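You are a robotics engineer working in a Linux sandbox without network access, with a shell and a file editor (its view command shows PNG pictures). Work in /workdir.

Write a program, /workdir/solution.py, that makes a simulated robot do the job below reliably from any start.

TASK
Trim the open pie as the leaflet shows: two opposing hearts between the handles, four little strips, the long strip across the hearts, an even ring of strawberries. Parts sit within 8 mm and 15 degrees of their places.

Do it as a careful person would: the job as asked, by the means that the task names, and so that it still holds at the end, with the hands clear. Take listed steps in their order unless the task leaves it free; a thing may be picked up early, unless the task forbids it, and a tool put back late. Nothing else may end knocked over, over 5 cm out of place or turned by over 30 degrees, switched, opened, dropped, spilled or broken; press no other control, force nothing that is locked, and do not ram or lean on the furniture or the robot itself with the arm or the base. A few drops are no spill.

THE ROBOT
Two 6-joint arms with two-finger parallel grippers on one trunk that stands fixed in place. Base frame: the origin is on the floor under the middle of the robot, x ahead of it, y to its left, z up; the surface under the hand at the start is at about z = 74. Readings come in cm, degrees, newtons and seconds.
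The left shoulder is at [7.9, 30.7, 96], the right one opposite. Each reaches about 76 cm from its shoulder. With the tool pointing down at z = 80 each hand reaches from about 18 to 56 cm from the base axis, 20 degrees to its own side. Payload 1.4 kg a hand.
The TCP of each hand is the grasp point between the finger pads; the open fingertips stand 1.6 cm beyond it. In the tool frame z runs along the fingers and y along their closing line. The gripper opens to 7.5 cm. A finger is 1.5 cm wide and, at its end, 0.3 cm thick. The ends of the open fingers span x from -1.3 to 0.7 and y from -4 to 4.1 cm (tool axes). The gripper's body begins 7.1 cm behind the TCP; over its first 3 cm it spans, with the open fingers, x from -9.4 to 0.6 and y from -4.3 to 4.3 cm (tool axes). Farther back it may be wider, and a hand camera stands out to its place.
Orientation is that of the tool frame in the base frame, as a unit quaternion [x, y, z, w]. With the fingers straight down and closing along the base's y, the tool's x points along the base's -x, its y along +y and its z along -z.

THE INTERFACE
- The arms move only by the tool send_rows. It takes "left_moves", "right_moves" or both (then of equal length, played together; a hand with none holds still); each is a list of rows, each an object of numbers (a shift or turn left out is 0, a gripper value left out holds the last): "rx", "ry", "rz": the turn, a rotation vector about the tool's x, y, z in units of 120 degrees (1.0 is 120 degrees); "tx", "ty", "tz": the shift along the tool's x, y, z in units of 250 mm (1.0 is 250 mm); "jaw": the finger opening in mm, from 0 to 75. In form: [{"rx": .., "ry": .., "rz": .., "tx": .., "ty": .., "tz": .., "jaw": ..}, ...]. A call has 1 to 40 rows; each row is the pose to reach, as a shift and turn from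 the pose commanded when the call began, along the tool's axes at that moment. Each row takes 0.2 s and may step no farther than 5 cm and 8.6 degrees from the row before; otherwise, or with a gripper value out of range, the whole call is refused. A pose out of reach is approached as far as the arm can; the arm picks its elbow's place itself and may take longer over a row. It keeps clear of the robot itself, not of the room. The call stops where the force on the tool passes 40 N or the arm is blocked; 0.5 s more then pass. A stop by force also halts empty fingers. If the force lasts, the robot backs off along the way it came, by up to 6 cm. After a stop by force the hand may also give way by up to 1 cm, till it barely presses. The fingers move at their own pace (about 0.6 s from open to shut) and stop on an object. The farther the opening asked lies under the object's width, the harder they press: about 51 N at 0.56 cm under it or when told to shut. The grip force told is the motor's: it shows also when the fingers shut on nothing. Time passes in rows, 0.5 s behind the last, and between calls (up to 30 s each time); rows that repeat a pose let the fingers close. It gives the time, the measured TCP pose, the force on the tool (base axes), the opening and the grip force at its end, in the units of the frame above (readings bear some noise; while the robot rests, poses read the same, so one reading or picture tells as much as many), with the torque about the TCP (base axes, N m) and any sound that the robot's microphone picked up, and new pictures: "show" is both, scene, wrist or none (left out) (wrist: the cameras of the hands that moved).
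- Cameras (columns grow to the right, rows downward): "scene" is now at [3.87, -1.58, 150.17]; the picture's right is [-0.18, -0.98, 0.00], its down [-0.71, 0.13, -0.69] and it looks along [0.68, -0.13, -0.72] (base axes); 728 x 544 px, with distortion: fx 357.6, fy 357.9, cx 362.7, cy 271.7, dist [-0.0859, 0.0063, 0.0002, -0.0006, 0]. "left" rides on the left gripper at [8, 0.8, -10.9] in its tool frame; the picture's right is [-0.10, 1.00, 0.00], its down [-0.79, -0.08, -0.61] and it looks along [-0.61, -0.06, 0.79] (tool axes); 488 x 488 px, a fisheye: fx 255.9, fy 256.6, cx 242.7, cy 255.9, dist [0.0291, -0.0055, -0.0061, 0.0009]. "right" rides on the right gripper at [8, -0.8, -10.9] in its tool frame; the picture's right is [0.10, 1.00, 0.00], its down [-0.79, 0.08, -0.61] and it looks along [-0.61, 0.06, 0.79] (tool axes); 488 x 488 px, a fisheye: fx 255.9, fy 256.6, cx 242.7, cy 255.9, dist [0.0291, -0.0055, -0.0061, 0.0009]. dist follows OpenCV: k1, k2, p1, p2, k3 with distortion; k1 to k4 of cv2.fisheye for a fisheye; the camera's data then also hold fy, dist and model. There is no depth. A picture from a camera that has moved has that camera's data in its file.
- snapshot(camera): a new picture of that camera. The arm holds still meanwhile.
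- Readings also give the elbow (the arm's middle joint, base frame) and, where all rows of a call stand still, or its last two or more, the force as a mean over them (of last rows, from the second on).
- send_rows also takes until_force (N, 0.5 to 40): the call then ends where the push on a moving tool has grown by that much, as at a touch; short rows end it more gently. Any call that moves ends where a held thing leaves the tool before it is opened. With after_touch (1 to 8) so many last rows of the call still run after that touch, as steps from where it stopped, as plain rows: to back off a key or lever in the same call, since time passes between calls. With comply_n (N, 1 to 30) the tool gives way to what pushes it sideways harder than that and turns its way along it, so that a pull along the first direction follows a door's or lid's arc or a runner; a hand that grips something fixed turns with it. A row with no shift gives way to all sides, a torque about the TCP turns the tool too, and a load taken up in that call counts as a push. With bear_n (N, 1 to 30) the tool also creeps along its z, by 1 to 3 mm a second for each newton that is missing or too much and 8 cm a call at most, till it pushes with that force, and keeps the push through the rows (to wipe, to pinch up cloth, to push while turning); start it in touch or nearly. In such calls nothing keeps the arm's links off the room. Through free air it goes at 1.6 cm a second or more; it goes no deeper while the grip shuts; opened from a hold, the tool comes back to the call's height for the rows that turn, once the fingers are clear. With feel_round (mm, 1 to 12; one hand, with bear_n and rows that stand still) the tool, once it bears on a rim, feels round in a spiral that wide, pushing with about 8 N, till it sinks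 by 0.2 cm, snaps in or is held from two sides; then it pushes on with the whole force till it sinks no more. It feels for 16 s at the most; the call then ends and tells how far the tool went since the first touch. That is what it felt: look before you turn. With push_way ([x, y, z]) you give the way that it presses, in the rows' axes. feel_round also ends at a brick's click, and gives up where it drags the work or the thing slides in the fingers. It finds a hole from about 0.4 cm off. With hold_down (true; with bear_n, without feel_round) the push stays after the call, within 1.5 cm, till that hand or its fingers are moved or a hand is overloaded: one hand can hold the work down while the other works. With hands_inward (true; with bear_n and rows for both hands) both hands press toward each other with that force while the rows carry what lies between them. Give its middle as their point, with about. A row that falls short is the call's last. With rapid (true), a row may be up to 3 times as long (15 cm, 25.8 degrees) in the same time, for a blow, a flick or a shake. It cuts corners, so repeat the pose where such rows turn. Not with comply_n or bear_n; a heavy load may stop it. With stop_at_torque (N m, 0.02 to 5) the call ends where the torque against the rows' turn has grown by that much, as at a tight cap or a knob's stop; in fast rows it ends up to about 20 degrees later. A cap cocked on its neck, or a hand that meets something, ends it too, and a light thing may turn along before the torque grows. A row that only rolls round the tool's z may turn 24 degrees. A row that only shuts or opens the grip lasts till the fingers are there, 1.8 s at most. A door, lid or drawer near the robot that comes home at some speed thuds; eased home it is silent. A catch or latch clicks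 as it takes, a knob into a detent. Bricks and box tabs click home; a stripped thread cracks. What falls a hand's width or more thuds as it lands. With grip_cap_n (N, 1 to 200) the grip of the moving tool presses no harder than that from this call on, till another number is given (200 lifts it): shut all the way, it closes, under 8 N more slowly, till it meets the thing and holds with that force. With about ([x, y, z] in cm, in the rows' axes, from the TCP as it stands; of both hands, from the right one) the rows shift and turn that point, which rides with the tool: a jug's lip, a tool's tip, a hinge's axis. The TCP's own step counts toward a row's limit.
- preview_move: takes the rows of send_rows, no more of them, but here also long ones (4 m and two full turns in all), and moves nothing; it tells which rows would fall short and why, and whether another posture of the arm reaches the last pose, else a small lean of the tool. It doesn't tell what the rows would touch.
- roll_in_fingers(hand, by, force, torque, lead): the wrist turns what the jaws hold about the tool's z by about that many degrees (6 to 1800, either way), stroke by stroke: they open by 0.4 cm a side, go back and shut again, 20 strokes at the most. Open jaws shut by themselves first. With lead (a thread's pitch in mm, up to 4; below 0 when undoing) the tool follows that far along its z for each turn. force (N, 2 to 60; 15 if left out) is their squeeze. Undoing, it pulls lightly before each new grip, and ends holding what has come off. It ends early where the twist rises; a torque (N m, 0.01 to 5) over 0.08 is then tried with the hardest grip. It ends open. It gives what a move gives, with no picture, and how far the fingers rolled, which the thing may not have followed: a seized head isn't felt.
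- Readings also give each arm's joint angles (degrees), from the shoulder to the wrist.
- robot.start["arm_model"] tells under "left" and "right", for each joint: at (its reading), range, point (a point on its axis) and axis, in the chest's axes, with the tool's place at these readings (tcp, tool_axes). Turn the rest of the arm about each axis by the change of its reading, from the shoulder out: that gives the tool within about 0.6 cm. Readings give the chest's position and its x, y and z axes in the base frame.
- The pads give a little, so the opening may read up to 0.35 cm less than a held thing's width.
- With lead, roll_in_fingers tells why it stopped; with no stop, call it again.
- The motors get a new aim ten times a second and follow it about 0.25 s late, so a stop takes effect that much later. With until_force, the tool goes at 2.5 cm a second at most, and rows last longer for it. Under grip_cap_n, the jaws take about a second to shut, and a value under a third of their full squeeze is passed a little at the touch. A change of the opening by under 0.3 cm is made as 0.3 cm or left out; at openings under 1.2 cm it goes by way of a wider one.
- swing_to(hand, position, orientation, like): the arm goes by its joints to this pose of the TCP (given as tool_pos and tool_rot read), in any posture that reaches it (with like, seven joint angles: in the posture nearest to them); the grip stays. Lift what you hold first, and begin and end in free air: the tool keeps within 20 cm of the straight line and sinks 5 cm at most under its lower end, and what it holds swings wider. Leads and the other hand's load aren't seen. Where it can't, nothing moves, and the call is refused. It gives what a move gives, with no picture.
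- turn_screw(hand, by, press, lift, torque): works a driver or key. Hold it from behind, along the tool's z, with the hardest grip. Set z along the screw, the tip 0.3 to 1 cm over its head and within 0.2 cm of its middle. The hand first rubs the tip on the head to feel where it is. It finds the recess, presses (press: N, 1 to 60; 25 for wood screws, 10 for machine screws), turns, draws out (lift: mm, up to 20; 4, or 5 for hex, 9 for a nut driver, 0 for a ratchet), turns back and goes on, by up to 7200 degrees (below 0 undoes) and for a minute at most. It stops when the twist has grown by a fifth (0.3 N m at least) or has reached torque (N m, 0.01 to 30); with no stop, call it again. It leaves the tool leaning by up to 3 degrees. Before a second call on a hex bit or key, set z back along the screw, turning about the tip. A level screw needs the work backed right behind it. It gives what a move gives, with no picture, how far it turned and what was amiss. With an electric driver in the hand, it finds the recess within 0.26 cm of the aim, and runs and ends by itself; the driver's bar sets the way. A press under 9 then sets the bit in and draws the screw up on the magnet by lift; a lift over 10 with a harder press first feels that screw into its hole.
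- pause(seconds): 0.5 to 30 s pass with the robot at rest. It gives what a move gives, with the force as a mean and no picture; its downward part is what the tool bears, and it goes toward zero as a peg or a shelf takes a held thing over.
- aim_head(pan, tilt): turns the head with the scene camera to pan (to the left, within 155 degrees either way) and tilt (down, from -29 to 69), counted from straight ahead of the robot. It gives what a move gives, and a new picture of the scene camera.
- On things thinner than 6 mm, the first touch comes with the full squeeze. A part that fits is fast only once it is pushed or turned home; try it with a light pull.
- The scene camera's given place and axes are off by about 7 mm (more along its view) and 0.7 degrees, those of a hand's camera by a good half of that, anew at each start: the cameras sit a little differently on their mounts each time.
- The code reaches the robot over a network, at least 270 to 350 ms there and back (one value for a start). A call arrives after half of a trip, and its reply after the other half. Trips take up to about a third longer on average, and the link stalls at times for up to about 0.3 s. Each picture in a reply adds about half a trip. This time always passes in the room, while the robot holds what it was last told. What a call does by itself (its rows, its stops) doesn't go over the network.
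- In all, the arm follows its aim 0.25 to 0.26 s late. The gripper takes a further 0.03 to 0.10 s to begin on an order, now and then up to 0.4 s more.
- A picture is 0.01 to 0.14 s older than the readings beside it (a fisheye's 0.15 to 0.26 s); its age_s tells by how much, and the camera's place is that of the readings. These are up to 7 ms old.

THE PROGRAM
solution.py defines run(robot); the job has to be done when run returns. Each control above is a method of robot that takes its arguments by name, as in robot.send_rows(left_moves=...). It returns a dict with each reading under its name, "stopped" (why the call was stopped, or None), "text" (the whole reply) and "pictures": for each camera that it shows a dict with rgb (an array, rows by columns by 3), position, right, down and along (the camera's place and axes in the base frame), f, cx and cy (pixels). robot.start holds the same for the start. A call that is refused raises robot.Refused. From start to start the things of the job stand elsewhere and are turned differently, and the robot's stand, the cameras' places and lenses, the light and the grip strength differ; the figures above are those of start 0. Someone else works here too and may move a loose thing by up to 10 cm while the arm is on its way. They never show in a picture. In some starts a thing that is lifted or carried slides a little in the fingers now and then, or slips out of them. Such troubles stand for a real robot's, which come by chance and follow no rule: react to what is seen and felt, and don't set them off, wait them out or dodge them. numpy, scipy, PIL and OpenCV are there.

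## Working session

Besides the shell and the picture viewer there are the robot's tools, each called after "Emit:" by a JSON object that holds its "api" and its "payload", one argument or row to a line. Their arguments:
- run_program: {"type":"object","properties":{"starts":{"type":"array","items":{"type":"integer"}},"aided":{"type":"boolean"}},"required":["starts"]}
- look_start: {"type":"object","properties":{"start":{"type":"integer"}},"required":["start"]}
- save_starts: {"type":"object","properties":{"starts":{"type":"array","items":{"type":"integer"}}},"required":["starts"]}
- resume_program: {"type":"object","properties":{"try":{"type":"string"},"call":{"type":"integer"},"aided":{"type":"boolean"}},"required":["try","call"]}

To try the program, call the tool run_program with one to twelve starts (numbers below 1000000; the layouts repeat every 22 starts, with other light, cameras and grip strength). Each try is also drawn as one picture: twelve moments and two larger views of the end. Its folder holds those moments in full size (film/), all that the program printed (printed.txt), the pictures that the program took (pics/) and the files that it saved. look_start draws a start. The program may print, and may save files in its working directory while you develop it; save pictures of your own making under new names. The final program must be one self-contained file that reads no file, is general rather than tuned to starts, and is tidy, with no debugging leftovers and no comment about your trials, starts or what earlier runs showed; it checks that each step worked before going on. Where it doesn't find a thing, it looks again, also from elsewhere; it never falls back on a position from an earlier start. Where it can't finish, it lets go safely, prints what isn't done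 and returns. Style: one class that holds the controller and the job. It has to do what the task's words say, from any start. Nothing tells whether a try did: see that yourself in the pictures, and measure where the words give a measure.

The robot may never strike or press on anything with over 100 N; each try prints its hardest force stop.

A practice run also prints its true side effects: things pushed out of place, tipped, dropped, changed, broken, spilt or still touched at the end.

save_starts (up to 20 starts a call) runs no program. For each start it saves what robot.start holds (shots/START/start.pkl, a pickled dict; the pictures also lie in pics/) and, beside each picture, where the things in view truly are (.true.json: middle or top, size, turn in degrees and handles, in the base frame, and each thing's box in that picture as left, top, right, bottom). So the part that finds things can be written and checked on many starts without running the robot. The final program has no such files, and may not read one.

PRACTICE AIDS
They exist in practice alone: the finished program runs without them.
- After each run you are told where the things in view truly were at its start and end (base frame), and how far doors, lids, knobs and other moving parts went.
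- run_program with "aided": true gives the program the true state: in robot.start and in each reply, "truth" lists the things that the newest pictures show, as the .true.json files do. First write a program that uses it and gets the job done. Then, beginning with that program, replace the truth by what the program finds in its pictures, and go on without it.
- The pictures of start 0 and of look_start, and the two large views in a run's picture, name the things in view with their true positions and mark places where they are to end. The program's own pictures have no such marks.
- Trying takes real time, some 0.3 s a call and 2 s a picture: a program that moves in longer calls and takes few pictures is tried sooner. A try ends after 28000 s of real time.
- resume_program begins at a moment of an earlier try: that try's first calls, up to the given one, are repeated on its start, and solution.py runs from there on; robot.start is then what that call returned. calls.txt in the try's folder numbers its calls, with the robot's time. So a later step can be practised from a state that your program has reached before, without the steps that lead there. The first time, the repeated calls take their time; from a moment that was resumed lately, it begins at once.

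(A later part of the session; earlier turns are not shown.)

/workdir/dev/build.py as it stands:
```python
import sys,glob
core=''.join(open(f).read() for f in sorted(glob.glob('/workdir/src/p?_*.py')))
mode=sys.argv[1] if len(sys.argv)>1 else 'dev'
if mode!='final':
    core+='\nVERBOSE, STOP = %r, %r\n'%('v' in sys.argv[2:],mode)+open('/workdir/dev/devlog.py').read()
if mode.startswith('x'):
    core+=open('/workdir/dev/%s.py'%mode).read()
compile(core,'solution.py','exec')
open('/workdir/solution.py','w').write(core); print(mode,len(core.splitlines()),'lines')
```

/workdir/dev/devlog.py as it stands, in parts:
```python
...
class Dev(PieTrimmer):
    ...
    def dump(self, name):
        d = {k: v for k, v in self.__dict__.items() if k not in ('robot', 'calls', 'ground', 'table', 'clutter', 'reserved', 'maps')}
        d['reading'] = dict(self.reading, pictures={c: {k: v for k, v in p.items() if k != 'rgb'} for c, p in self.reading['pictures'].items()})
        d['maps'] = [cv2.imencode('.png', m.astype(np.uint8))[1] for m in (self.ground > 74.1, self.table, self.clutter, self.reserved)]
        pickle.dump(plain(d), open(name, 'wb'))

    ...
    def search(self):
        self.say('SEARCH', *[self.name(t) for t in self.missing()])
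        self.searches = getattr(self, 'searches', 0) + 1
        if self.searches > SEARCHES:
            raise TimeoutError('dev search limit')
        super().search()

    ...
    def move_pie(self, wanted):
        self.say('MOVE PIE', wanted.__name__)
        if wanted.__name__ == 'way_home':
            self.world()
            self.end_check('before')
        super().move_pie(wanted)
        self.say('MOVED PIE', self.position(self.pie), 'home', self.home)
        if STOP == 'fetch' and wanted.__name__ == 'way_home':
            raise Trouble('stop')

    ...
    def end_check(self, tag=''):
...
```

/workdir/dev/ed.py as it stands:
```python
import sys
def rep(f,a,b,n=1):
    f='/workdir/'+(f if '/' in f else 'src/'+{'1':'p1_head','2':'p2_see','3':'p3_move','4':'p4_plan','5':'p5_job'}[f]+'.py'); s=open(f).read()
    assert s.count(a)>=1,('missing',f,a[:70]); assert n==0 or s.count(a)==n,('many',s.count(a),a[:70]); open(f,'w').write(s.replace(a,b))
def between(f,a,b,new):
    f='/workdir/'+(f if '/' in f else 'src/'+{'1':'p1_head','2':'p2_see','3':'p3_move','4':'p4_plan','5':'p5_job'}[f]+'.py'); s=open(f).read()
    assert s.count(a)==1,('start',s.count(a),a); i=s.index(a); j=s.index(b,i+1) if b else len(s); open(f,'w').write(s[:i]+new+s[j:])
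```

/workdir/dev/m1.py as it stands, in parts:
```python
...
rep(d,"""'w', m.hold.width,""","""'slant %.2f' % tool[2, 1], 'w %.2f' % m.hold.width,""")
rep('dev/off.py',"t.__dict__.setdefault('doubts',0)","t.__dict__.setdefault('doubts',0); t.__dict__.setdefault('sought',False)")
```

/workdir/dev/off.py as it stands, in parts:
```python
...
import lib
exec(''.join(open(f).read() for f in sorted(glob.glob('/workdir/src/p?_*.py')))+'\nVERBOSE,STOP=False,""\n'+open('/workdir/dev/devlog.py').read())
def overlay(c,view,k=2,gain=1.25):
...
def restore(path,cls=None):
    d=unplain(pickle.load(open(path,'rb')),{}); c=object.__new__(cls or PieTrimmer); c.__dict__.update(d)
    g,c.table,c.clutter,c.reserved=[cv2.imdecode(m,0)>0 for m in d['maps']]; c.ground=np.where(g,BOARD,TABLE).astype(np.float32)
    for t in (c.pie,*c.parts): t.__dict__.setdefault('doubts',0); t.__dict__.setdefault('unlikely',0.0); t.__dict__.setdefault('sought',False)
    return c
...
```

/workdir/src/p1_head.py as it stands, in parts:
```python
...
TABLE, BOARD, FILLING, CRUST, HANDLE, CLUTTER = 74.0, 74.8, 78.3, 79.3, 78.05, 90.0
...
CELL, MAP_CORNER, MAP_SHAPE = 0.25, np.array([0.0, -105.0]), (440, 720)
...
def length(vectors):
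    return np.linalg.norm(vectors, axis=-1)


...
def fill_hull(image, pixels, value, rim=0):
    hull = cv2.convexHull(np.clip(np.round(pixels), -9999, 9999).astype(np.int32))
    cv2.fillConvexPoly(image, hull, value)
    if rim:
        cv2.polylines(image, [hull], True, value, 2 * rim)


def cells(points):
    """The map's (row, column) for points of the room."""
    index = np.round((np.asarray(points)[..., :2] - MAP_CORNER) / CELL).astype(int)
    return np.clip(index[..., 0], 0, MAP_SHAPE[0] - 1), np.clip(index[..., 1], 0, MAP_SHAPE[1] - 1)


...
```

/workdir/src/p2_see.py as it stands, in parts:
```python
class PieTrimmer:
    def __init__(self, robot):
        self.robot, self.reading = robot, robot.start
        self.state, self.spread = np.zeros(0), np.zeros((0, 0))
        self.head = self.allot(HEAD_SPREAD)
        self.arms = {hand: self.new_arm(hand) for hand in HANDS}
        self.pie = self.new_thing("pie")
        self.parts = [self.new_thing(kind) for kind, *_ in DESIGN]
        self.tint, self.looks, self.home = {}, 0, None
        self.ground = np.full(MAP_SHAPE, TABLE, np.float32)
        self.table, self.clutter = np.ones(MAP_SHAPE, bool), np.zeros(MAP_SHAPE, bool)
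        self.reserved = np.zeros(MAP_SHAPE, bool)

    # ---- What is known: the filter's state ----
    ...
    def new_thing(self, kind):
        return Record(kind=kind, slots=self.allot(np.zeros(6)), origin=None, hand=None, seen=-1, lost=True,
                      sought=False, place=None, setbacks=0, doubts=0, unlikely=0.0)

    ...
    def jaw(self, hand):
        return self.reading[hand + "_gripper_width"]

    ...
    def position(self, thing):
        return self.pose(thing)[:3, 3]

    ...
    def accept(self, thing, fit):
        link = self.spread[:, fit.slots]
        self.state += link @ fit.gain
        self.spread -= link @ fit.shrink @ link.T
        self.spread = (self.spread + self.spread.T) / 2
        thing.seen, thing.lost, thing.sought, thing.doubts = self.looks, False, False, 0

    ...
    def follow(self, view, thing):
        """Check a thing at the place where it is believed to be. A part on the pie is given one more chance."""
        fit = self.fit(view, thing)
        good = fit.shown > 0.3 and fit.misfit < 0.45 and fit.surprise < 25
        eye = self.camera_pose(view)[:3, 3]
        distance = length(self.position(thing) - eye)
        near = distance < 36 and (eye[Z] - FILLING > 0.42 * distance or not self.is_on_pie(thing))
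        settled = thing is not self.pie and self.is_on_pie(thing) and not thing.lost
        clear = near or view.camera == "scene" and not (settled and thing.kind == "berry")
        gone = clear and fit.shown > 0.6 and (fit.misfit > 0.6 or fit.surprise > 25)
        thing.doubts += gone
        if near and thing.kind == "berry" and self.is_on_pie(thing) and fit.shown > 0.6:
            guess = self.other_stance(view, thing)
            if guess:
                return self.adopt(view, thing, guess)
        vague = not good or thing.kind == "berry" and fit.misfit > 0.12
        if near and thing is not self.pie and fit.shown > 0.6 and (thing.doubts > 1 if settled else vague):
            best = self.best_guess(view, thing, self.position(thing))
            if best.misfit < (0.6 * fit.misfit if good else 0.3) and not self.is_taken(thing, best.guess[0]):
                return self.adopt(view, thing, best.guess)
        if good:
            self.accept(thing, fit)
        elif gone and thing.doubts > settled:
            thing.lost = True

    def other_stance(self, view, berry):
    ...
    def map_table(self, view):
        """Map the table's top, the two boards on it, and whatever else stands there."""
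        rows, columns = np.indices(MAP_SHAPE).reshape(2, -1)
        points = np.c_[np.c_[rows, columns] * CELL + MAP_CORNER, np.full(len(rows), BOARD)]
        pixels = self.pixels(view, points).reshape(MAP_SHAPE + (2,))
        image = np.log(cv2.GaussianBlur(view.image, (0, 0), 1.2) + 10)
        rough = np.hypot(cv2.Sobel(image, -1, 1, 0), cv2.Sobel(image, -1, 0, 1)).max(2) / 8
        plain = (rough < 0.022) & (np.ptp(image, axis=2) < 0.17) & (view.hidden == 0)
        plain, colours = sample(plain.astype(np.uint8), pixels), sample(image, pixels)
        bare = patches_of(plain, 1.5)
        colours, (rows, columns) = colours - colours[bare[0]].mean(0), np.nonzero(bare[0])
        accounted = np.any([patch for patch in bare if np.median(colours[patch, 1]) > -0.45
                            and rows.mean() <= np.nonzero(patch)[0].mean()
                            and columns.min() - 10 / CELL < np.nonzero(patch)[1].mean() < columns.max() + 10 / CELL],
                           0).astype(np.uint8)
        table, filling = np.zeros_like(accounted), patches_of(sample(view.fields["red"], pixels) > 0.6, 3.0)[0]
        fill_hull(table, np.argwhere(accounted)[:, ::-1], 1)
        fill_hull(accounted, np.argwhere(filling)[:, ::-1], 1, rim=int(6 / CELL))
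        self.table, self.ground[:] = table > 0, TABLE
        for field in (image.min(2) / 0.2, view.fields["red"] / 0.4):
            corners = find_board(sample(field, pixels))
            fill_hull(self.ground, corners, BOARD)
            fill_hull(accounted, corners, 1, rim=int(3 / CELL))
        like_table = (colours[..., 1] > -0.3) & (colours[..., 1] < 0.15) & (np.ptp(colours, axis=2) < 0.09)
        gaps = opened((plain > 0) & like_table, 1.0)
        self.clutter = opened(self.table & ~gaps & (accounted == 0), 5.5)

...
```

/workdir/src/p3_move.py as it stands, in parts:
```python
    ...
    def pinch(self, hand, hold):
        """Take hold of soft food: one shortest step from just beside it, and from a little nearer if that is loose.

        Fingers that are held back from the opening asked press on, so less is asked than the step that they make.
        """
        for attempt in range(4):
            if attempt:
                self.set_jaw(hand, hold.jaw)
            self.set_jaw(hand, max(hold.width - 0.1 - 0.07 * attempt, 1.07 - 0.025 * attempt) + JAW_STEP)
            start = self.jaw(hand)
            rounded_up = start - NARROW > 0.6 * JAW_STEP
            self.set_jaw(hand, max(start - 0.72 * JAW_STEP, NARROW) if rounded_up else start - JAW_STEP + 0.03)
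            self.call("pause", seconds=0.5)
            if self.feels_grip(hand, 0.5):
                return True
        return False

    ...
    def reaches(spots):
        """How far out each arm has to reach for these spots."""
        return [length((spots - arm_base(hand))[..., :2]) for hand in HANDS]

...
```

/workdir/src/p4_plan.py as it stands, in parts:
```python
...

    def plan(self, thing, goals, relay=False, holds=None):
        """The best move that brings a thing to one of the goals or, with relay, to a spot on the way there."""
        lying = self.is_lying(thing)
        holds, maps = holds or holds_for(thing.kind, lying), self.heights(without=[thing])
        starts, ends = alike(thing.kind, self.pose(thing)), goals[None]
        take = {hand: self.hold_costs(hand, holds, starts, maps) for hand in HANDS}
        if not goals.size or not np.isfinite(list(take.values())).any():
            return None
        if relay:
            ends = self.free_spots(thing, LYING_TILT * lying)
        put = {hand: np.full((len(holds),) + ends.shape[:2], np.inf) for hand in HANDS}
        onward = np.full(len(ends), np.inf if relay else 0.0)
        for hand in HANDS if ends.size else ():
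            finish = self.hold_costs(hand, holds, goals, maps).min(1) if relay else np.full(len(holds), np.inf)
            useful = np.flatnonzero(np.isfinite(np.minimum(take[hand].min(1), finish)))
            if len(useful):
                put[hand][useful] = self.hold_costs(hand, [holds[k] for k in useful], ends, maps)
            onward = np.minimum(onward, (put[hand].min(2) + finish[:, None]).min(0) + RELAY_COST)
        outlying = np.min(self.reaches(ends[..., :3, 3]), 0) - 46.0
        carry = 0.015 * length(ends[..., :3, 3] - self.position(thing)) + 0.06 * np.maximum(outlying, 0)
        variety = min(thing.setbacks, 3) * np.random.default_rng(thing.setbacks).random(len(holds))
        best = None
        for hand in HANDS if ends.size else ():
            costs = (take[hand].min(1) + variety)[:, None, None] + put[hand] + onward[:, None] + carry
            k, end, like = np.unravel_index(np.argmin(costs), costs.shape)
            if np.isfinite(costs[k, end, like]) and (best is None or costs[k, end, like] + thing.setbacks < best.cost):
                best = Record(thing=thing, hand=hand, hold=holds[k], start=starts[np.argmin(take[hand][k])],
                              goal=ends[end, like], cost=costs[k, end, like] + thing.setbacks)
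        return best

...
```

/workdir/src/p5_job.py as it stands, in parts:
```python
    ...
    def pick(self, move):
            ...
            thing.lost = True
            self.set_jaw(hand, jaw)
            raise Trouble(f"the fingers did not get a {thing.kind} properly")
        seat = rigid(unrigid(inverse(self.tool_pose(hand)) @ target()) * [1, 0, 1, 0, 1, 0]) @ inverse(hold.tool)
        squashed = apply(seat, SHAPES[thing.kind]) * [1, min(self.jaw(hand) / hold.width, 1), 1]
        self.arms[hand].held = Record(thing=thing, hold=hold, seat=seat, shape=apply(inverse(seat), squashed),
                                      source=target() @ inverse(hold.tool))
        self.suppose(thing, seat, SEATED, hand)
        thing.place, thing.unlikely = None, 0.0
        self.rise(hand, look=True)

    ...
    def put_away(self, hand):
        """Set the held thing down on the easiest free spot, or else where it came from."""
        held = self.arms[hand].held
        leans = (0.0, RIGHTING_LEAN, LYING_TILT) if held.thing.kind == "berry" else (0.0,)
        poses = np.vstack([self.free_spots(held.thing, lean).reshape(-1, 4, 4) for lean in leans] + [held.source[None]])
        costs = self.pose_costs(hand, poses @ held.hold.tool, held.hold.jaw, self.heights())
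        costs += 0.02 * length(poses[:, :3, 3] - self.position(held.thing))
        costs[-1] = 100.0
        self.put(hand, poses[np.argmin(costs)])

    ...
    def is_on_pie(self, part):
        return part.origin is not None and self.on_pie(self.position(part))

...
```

```bash
cd /workdir && cp -r src tmp/src_046 && python - <<'E'
import sys; sys.path.insert(0,'dev')
from ed import *
rep('2','''sought=False, place=None, setbacks=0, doubts=0, unlikely=0.0)''','''sought=False, place=None, setbacks=0, doubts=0, patience=0, unlikely=0.0)''')
rep('2','''        """Check a thing at the place where it is believed to be. A part on the pie is given one more chance."""
''','''        """Check a thing at the place where it is believed to be.

        A part on the pie is given one more chance, and more are given to one that was given up too soon before.
        """
''')
rep('2','''        if good:
            self.accept(thing, fit)
        elif gone and thing.doubts > settled:
''','''        if good:
            thing.patience += 2 * (thing.lost and thing.doubts > 0 and not self.is_on_pie(thing))
            self.accept(thing, fit)
        elif gone and thing.doubts > settled + thing.patience:
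''')
rep('5','''thing.place, thing.unlikely = None, 0.0''','''thing.place, thing.patience, thing.unlikely = None, 0, 0.0''')
rep('2','''        self.reserved = np.zeros(MAP_SHAPE, bool)
''','''        self.reserved, self.red_board = np.zeros(MAP_SHAPE, bool), np.zeros(MAP_SHAPE, np.uint8)
''')
rep('2','''        self.table, self.ground[:] = table > 0, TABLE
''','''        self.table, self.ground[:], self.red_board[:] = table > 0, TABLE, 0
''')
rep('2','''            fill_hull(accounted, corners, 1, rim=int(3 / CELL))
''','''            fill_hull(accounted, corners, 1, rim=int(3 / CELL))
        fill_hull(self.red_board, corners, 1)
''')
rep('4','''    def plan(self, thing, goals, relay=False, holds=None):
''','''    def spot_costs(self, thing, spots):
        """The cost of putting a thing on these spots: for the way there, for the reach, and for showing poorly."""
        outlying = np.maximum(np.min(self.reaches(spots), 0) - 46.0, 0)
        faint = (thing.kind == "berry") * self.red_board[cells(spots)]
        return 0.015 * length(spots - self.position(thing)) + 0.06 * outlying + 2.0 * faint

    def plan(self, thing, goals, relay=False, holds=None):
''')
rep('4','''        outlying = np.min(self.reaches(ends[..., :3, 3]), 0) - 46.0
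        carry = 0.015 * length(ends[..., :3, 3] - self.position(thing)) + 0.06 * np.maximum(outlying, 0)
''','''        carry = self.spot_costs(thing, ends[..., :3, 3])
''')
rep('5','''        costs += 0.02 * length(poses[:, :3, 3] - self.position(held.thing))
''','''        costs += self.spot_costs(held.thing, poses[:, :3, 3])
''')
rep('3','''        Fingers that are held back from the opening asked press on, so less is asked than the step that they make.
''','''        Fingers that are held back from the opening asked press on, so less is asked than the step that they make.
        If they press hard before that step, the thing does not lie between them as it should.
''')
rep('3','''            start = self.jaw(hand)
            rounded_up''','''            start, force = self.jaw(hand), self.reading[hand + "_grip_force"]
            if force > 1.2:
                return force < 6.0
            rounded_up''')
rep('dev/devlog.py',"""('robot', 'calls', 'ground', 'table', 'clutter', 'reserved', 'maps')""","""('robot', 'calls', 'ground', 'table', 'clutter', 'reserved', 'red_board', 'maps')""")
rep('dev/devlog.py',"""(self.ground > 74.1, self.table, self.clutter, self.reserved)]""","""(self.ground > 74.1, self.table, self.clutter, self.reserved, self.red_board)]""")
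rep('dev/devlog.py',"""            self.end_check('before')
""","""            with contextlib.suppress(ValueError):
                self.end_check('before')
""")
rep('dev/off.py',"""    g,c.table,c.clutter,c.reserved=[cv2.imdecode(m,0)>0 for m in d['maps']];""","""    M=[cv2.imdecode(m,0)>0 for m in d['maps']]; g,c.table,c.clutter,c.reserved=M[:4]; c.red_board=(M[4] if len(M)>4 else 0*g).astype(np.uint8);""")
rep('dev/off.py',"""t.__dict__.setdefault('doubts',0);""","""t.__dict__.setdefault('doubts',0); t.__dict__.setdefault('patience',0);""")
E
python dev/build.py dev
# how often did the approach step press in earlier runs?
python - <<'E'
import glob,re,collections
c=collections.Counter(); ex=[]
for f in sorted(glob.glob('/workdir/runs/04[0-6]*/log.txt')):
    for l in open(f):
        m=re.search(r'grip (True|False) w([\d.]+) (\d+)/(\d+)',l)
        if m:
            F=int(m[4]); c[min(F,13)]+=1
            if F>6: ex.append((f[14:25],l.strip()[:90]))
print(sorted(c.items())); print(*ex,sep='\n')
E
```

```text
dev 1897 lines
[(0, 496), (1, 498), (2, 81), (3, 26), (4, 14), (5, 8), (6, 6), (7, 4), (8, 2), (9, 1), (10, 1), (12, 1), (13, 7)]
('041_start38', '139 392.8      grip True w4.30 452/16 425/5 (425/11)')
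('041_start5/', '99 290.2      grip True w3.60 377/7 350/7 (350/11)')
('041_start5/', '232 611.2      grip True w2.79 306/16 275/2 (275/4) 347/1 296/0 269/18 (269/14)')
('042_start61', '117 340.4      grip True w5.00 526/10 497/1 (497/9)')
('042_start61', '301 809.4      grip True w2.79 300/7 274/9 (274/14)')
('042_start63', '169 478.2      grip True w3.60 381/7 352/12 (352/8)')
('043_start49', '134 392.6      grip True w2.79 300/12 274/9 (274/15)')
('043_start49', '192 536.0      grip True w2.79 304/9 274/17 (274/14)')
('043_start53', '476 1312.9      grip True w2.78 285/43 274/98 (274/105)')
('043_start53', '490 1350.9      grip True w2.78 303/50 292/107 (292/109)')
('044_start10', '312 838.6      grip True w2.79 307/15 281/21 (278/17)')
('046_start10', '512 1391.5      grip True w2.79 305/49 293/101 (293/98)')
('046_start10', '731 1962.9      grip True w2.79 298/7 269/5 (269/8)')
('046_start5/', '43 158.6      grip True w4.30 449/8 422/11 (422/8)')
('046_start5/', '57 201.0      grip True w4.30 452/8 422/16 (422/10)')
('046_start8/', '203 531.6      grip True w2.79 322/151 322/149 (322/150)')
```

```bash
cd /workdir && python - <<'E'
import sys; sys.path.insert(0,'dev')
from ed import *
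rep('3','''            start, force = self.jaw(hand), self.reading[hand + "_grip_force"]
            if force > 1.2:
                return force < 6.0
''','''            if self.reading[hand + "_grip_force"] > 3.0:
                break
            start = self.jaw(hand)
''')
E
python dev/build.py dev; grep -n "def pinch" -A22 src/p3_move.py
```

```text
dev 1897 lines
88:    def pinch(self, hand, hold):
89-        """Take hold of soft food: one shortest step from just beside it, and from a little nearer if that is loose.
90-
91-        Fingers that are held back from the opening asked press on, so less is asked than the step that they make.
92-        If they press hard before that step, the thing does not lie between them as it should.
93-        """
94-        for attempt in range(4):
95-            if attempt:
96-                self.set_jaw(hand, hold.jaw)
97-            self.set_jaw(hand, max(hold.width - 0.1 - 0.07 * attempt, 1.07 - 0.025 * attempt) + JAW_STEP)
98-            if self.reading[hand + "_grip_force"] > 3.0:
99-                break
100-            start = self.jaw(hand)
101-            rounded_up = start - NARROW > 0.6 * JAW_STEP
102-            self.set_jaw(hand, max(start - 0.72 * JAW_STEP, NARROW) if rounded_up else start - JAW_STEP + 0.03)
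103-            self.call("pause", seconds=0.5)
104-            if self.feels_grip(hand, 0.5):
105-                return True
106-        return False
107-
108-    def line(self, hand, pose):
109-        """The joints' path for a straight move to a pose."""
110-        start, parts = self.tool_pose(hand), np.linspace(0, 1, 9)[1:, None]
```

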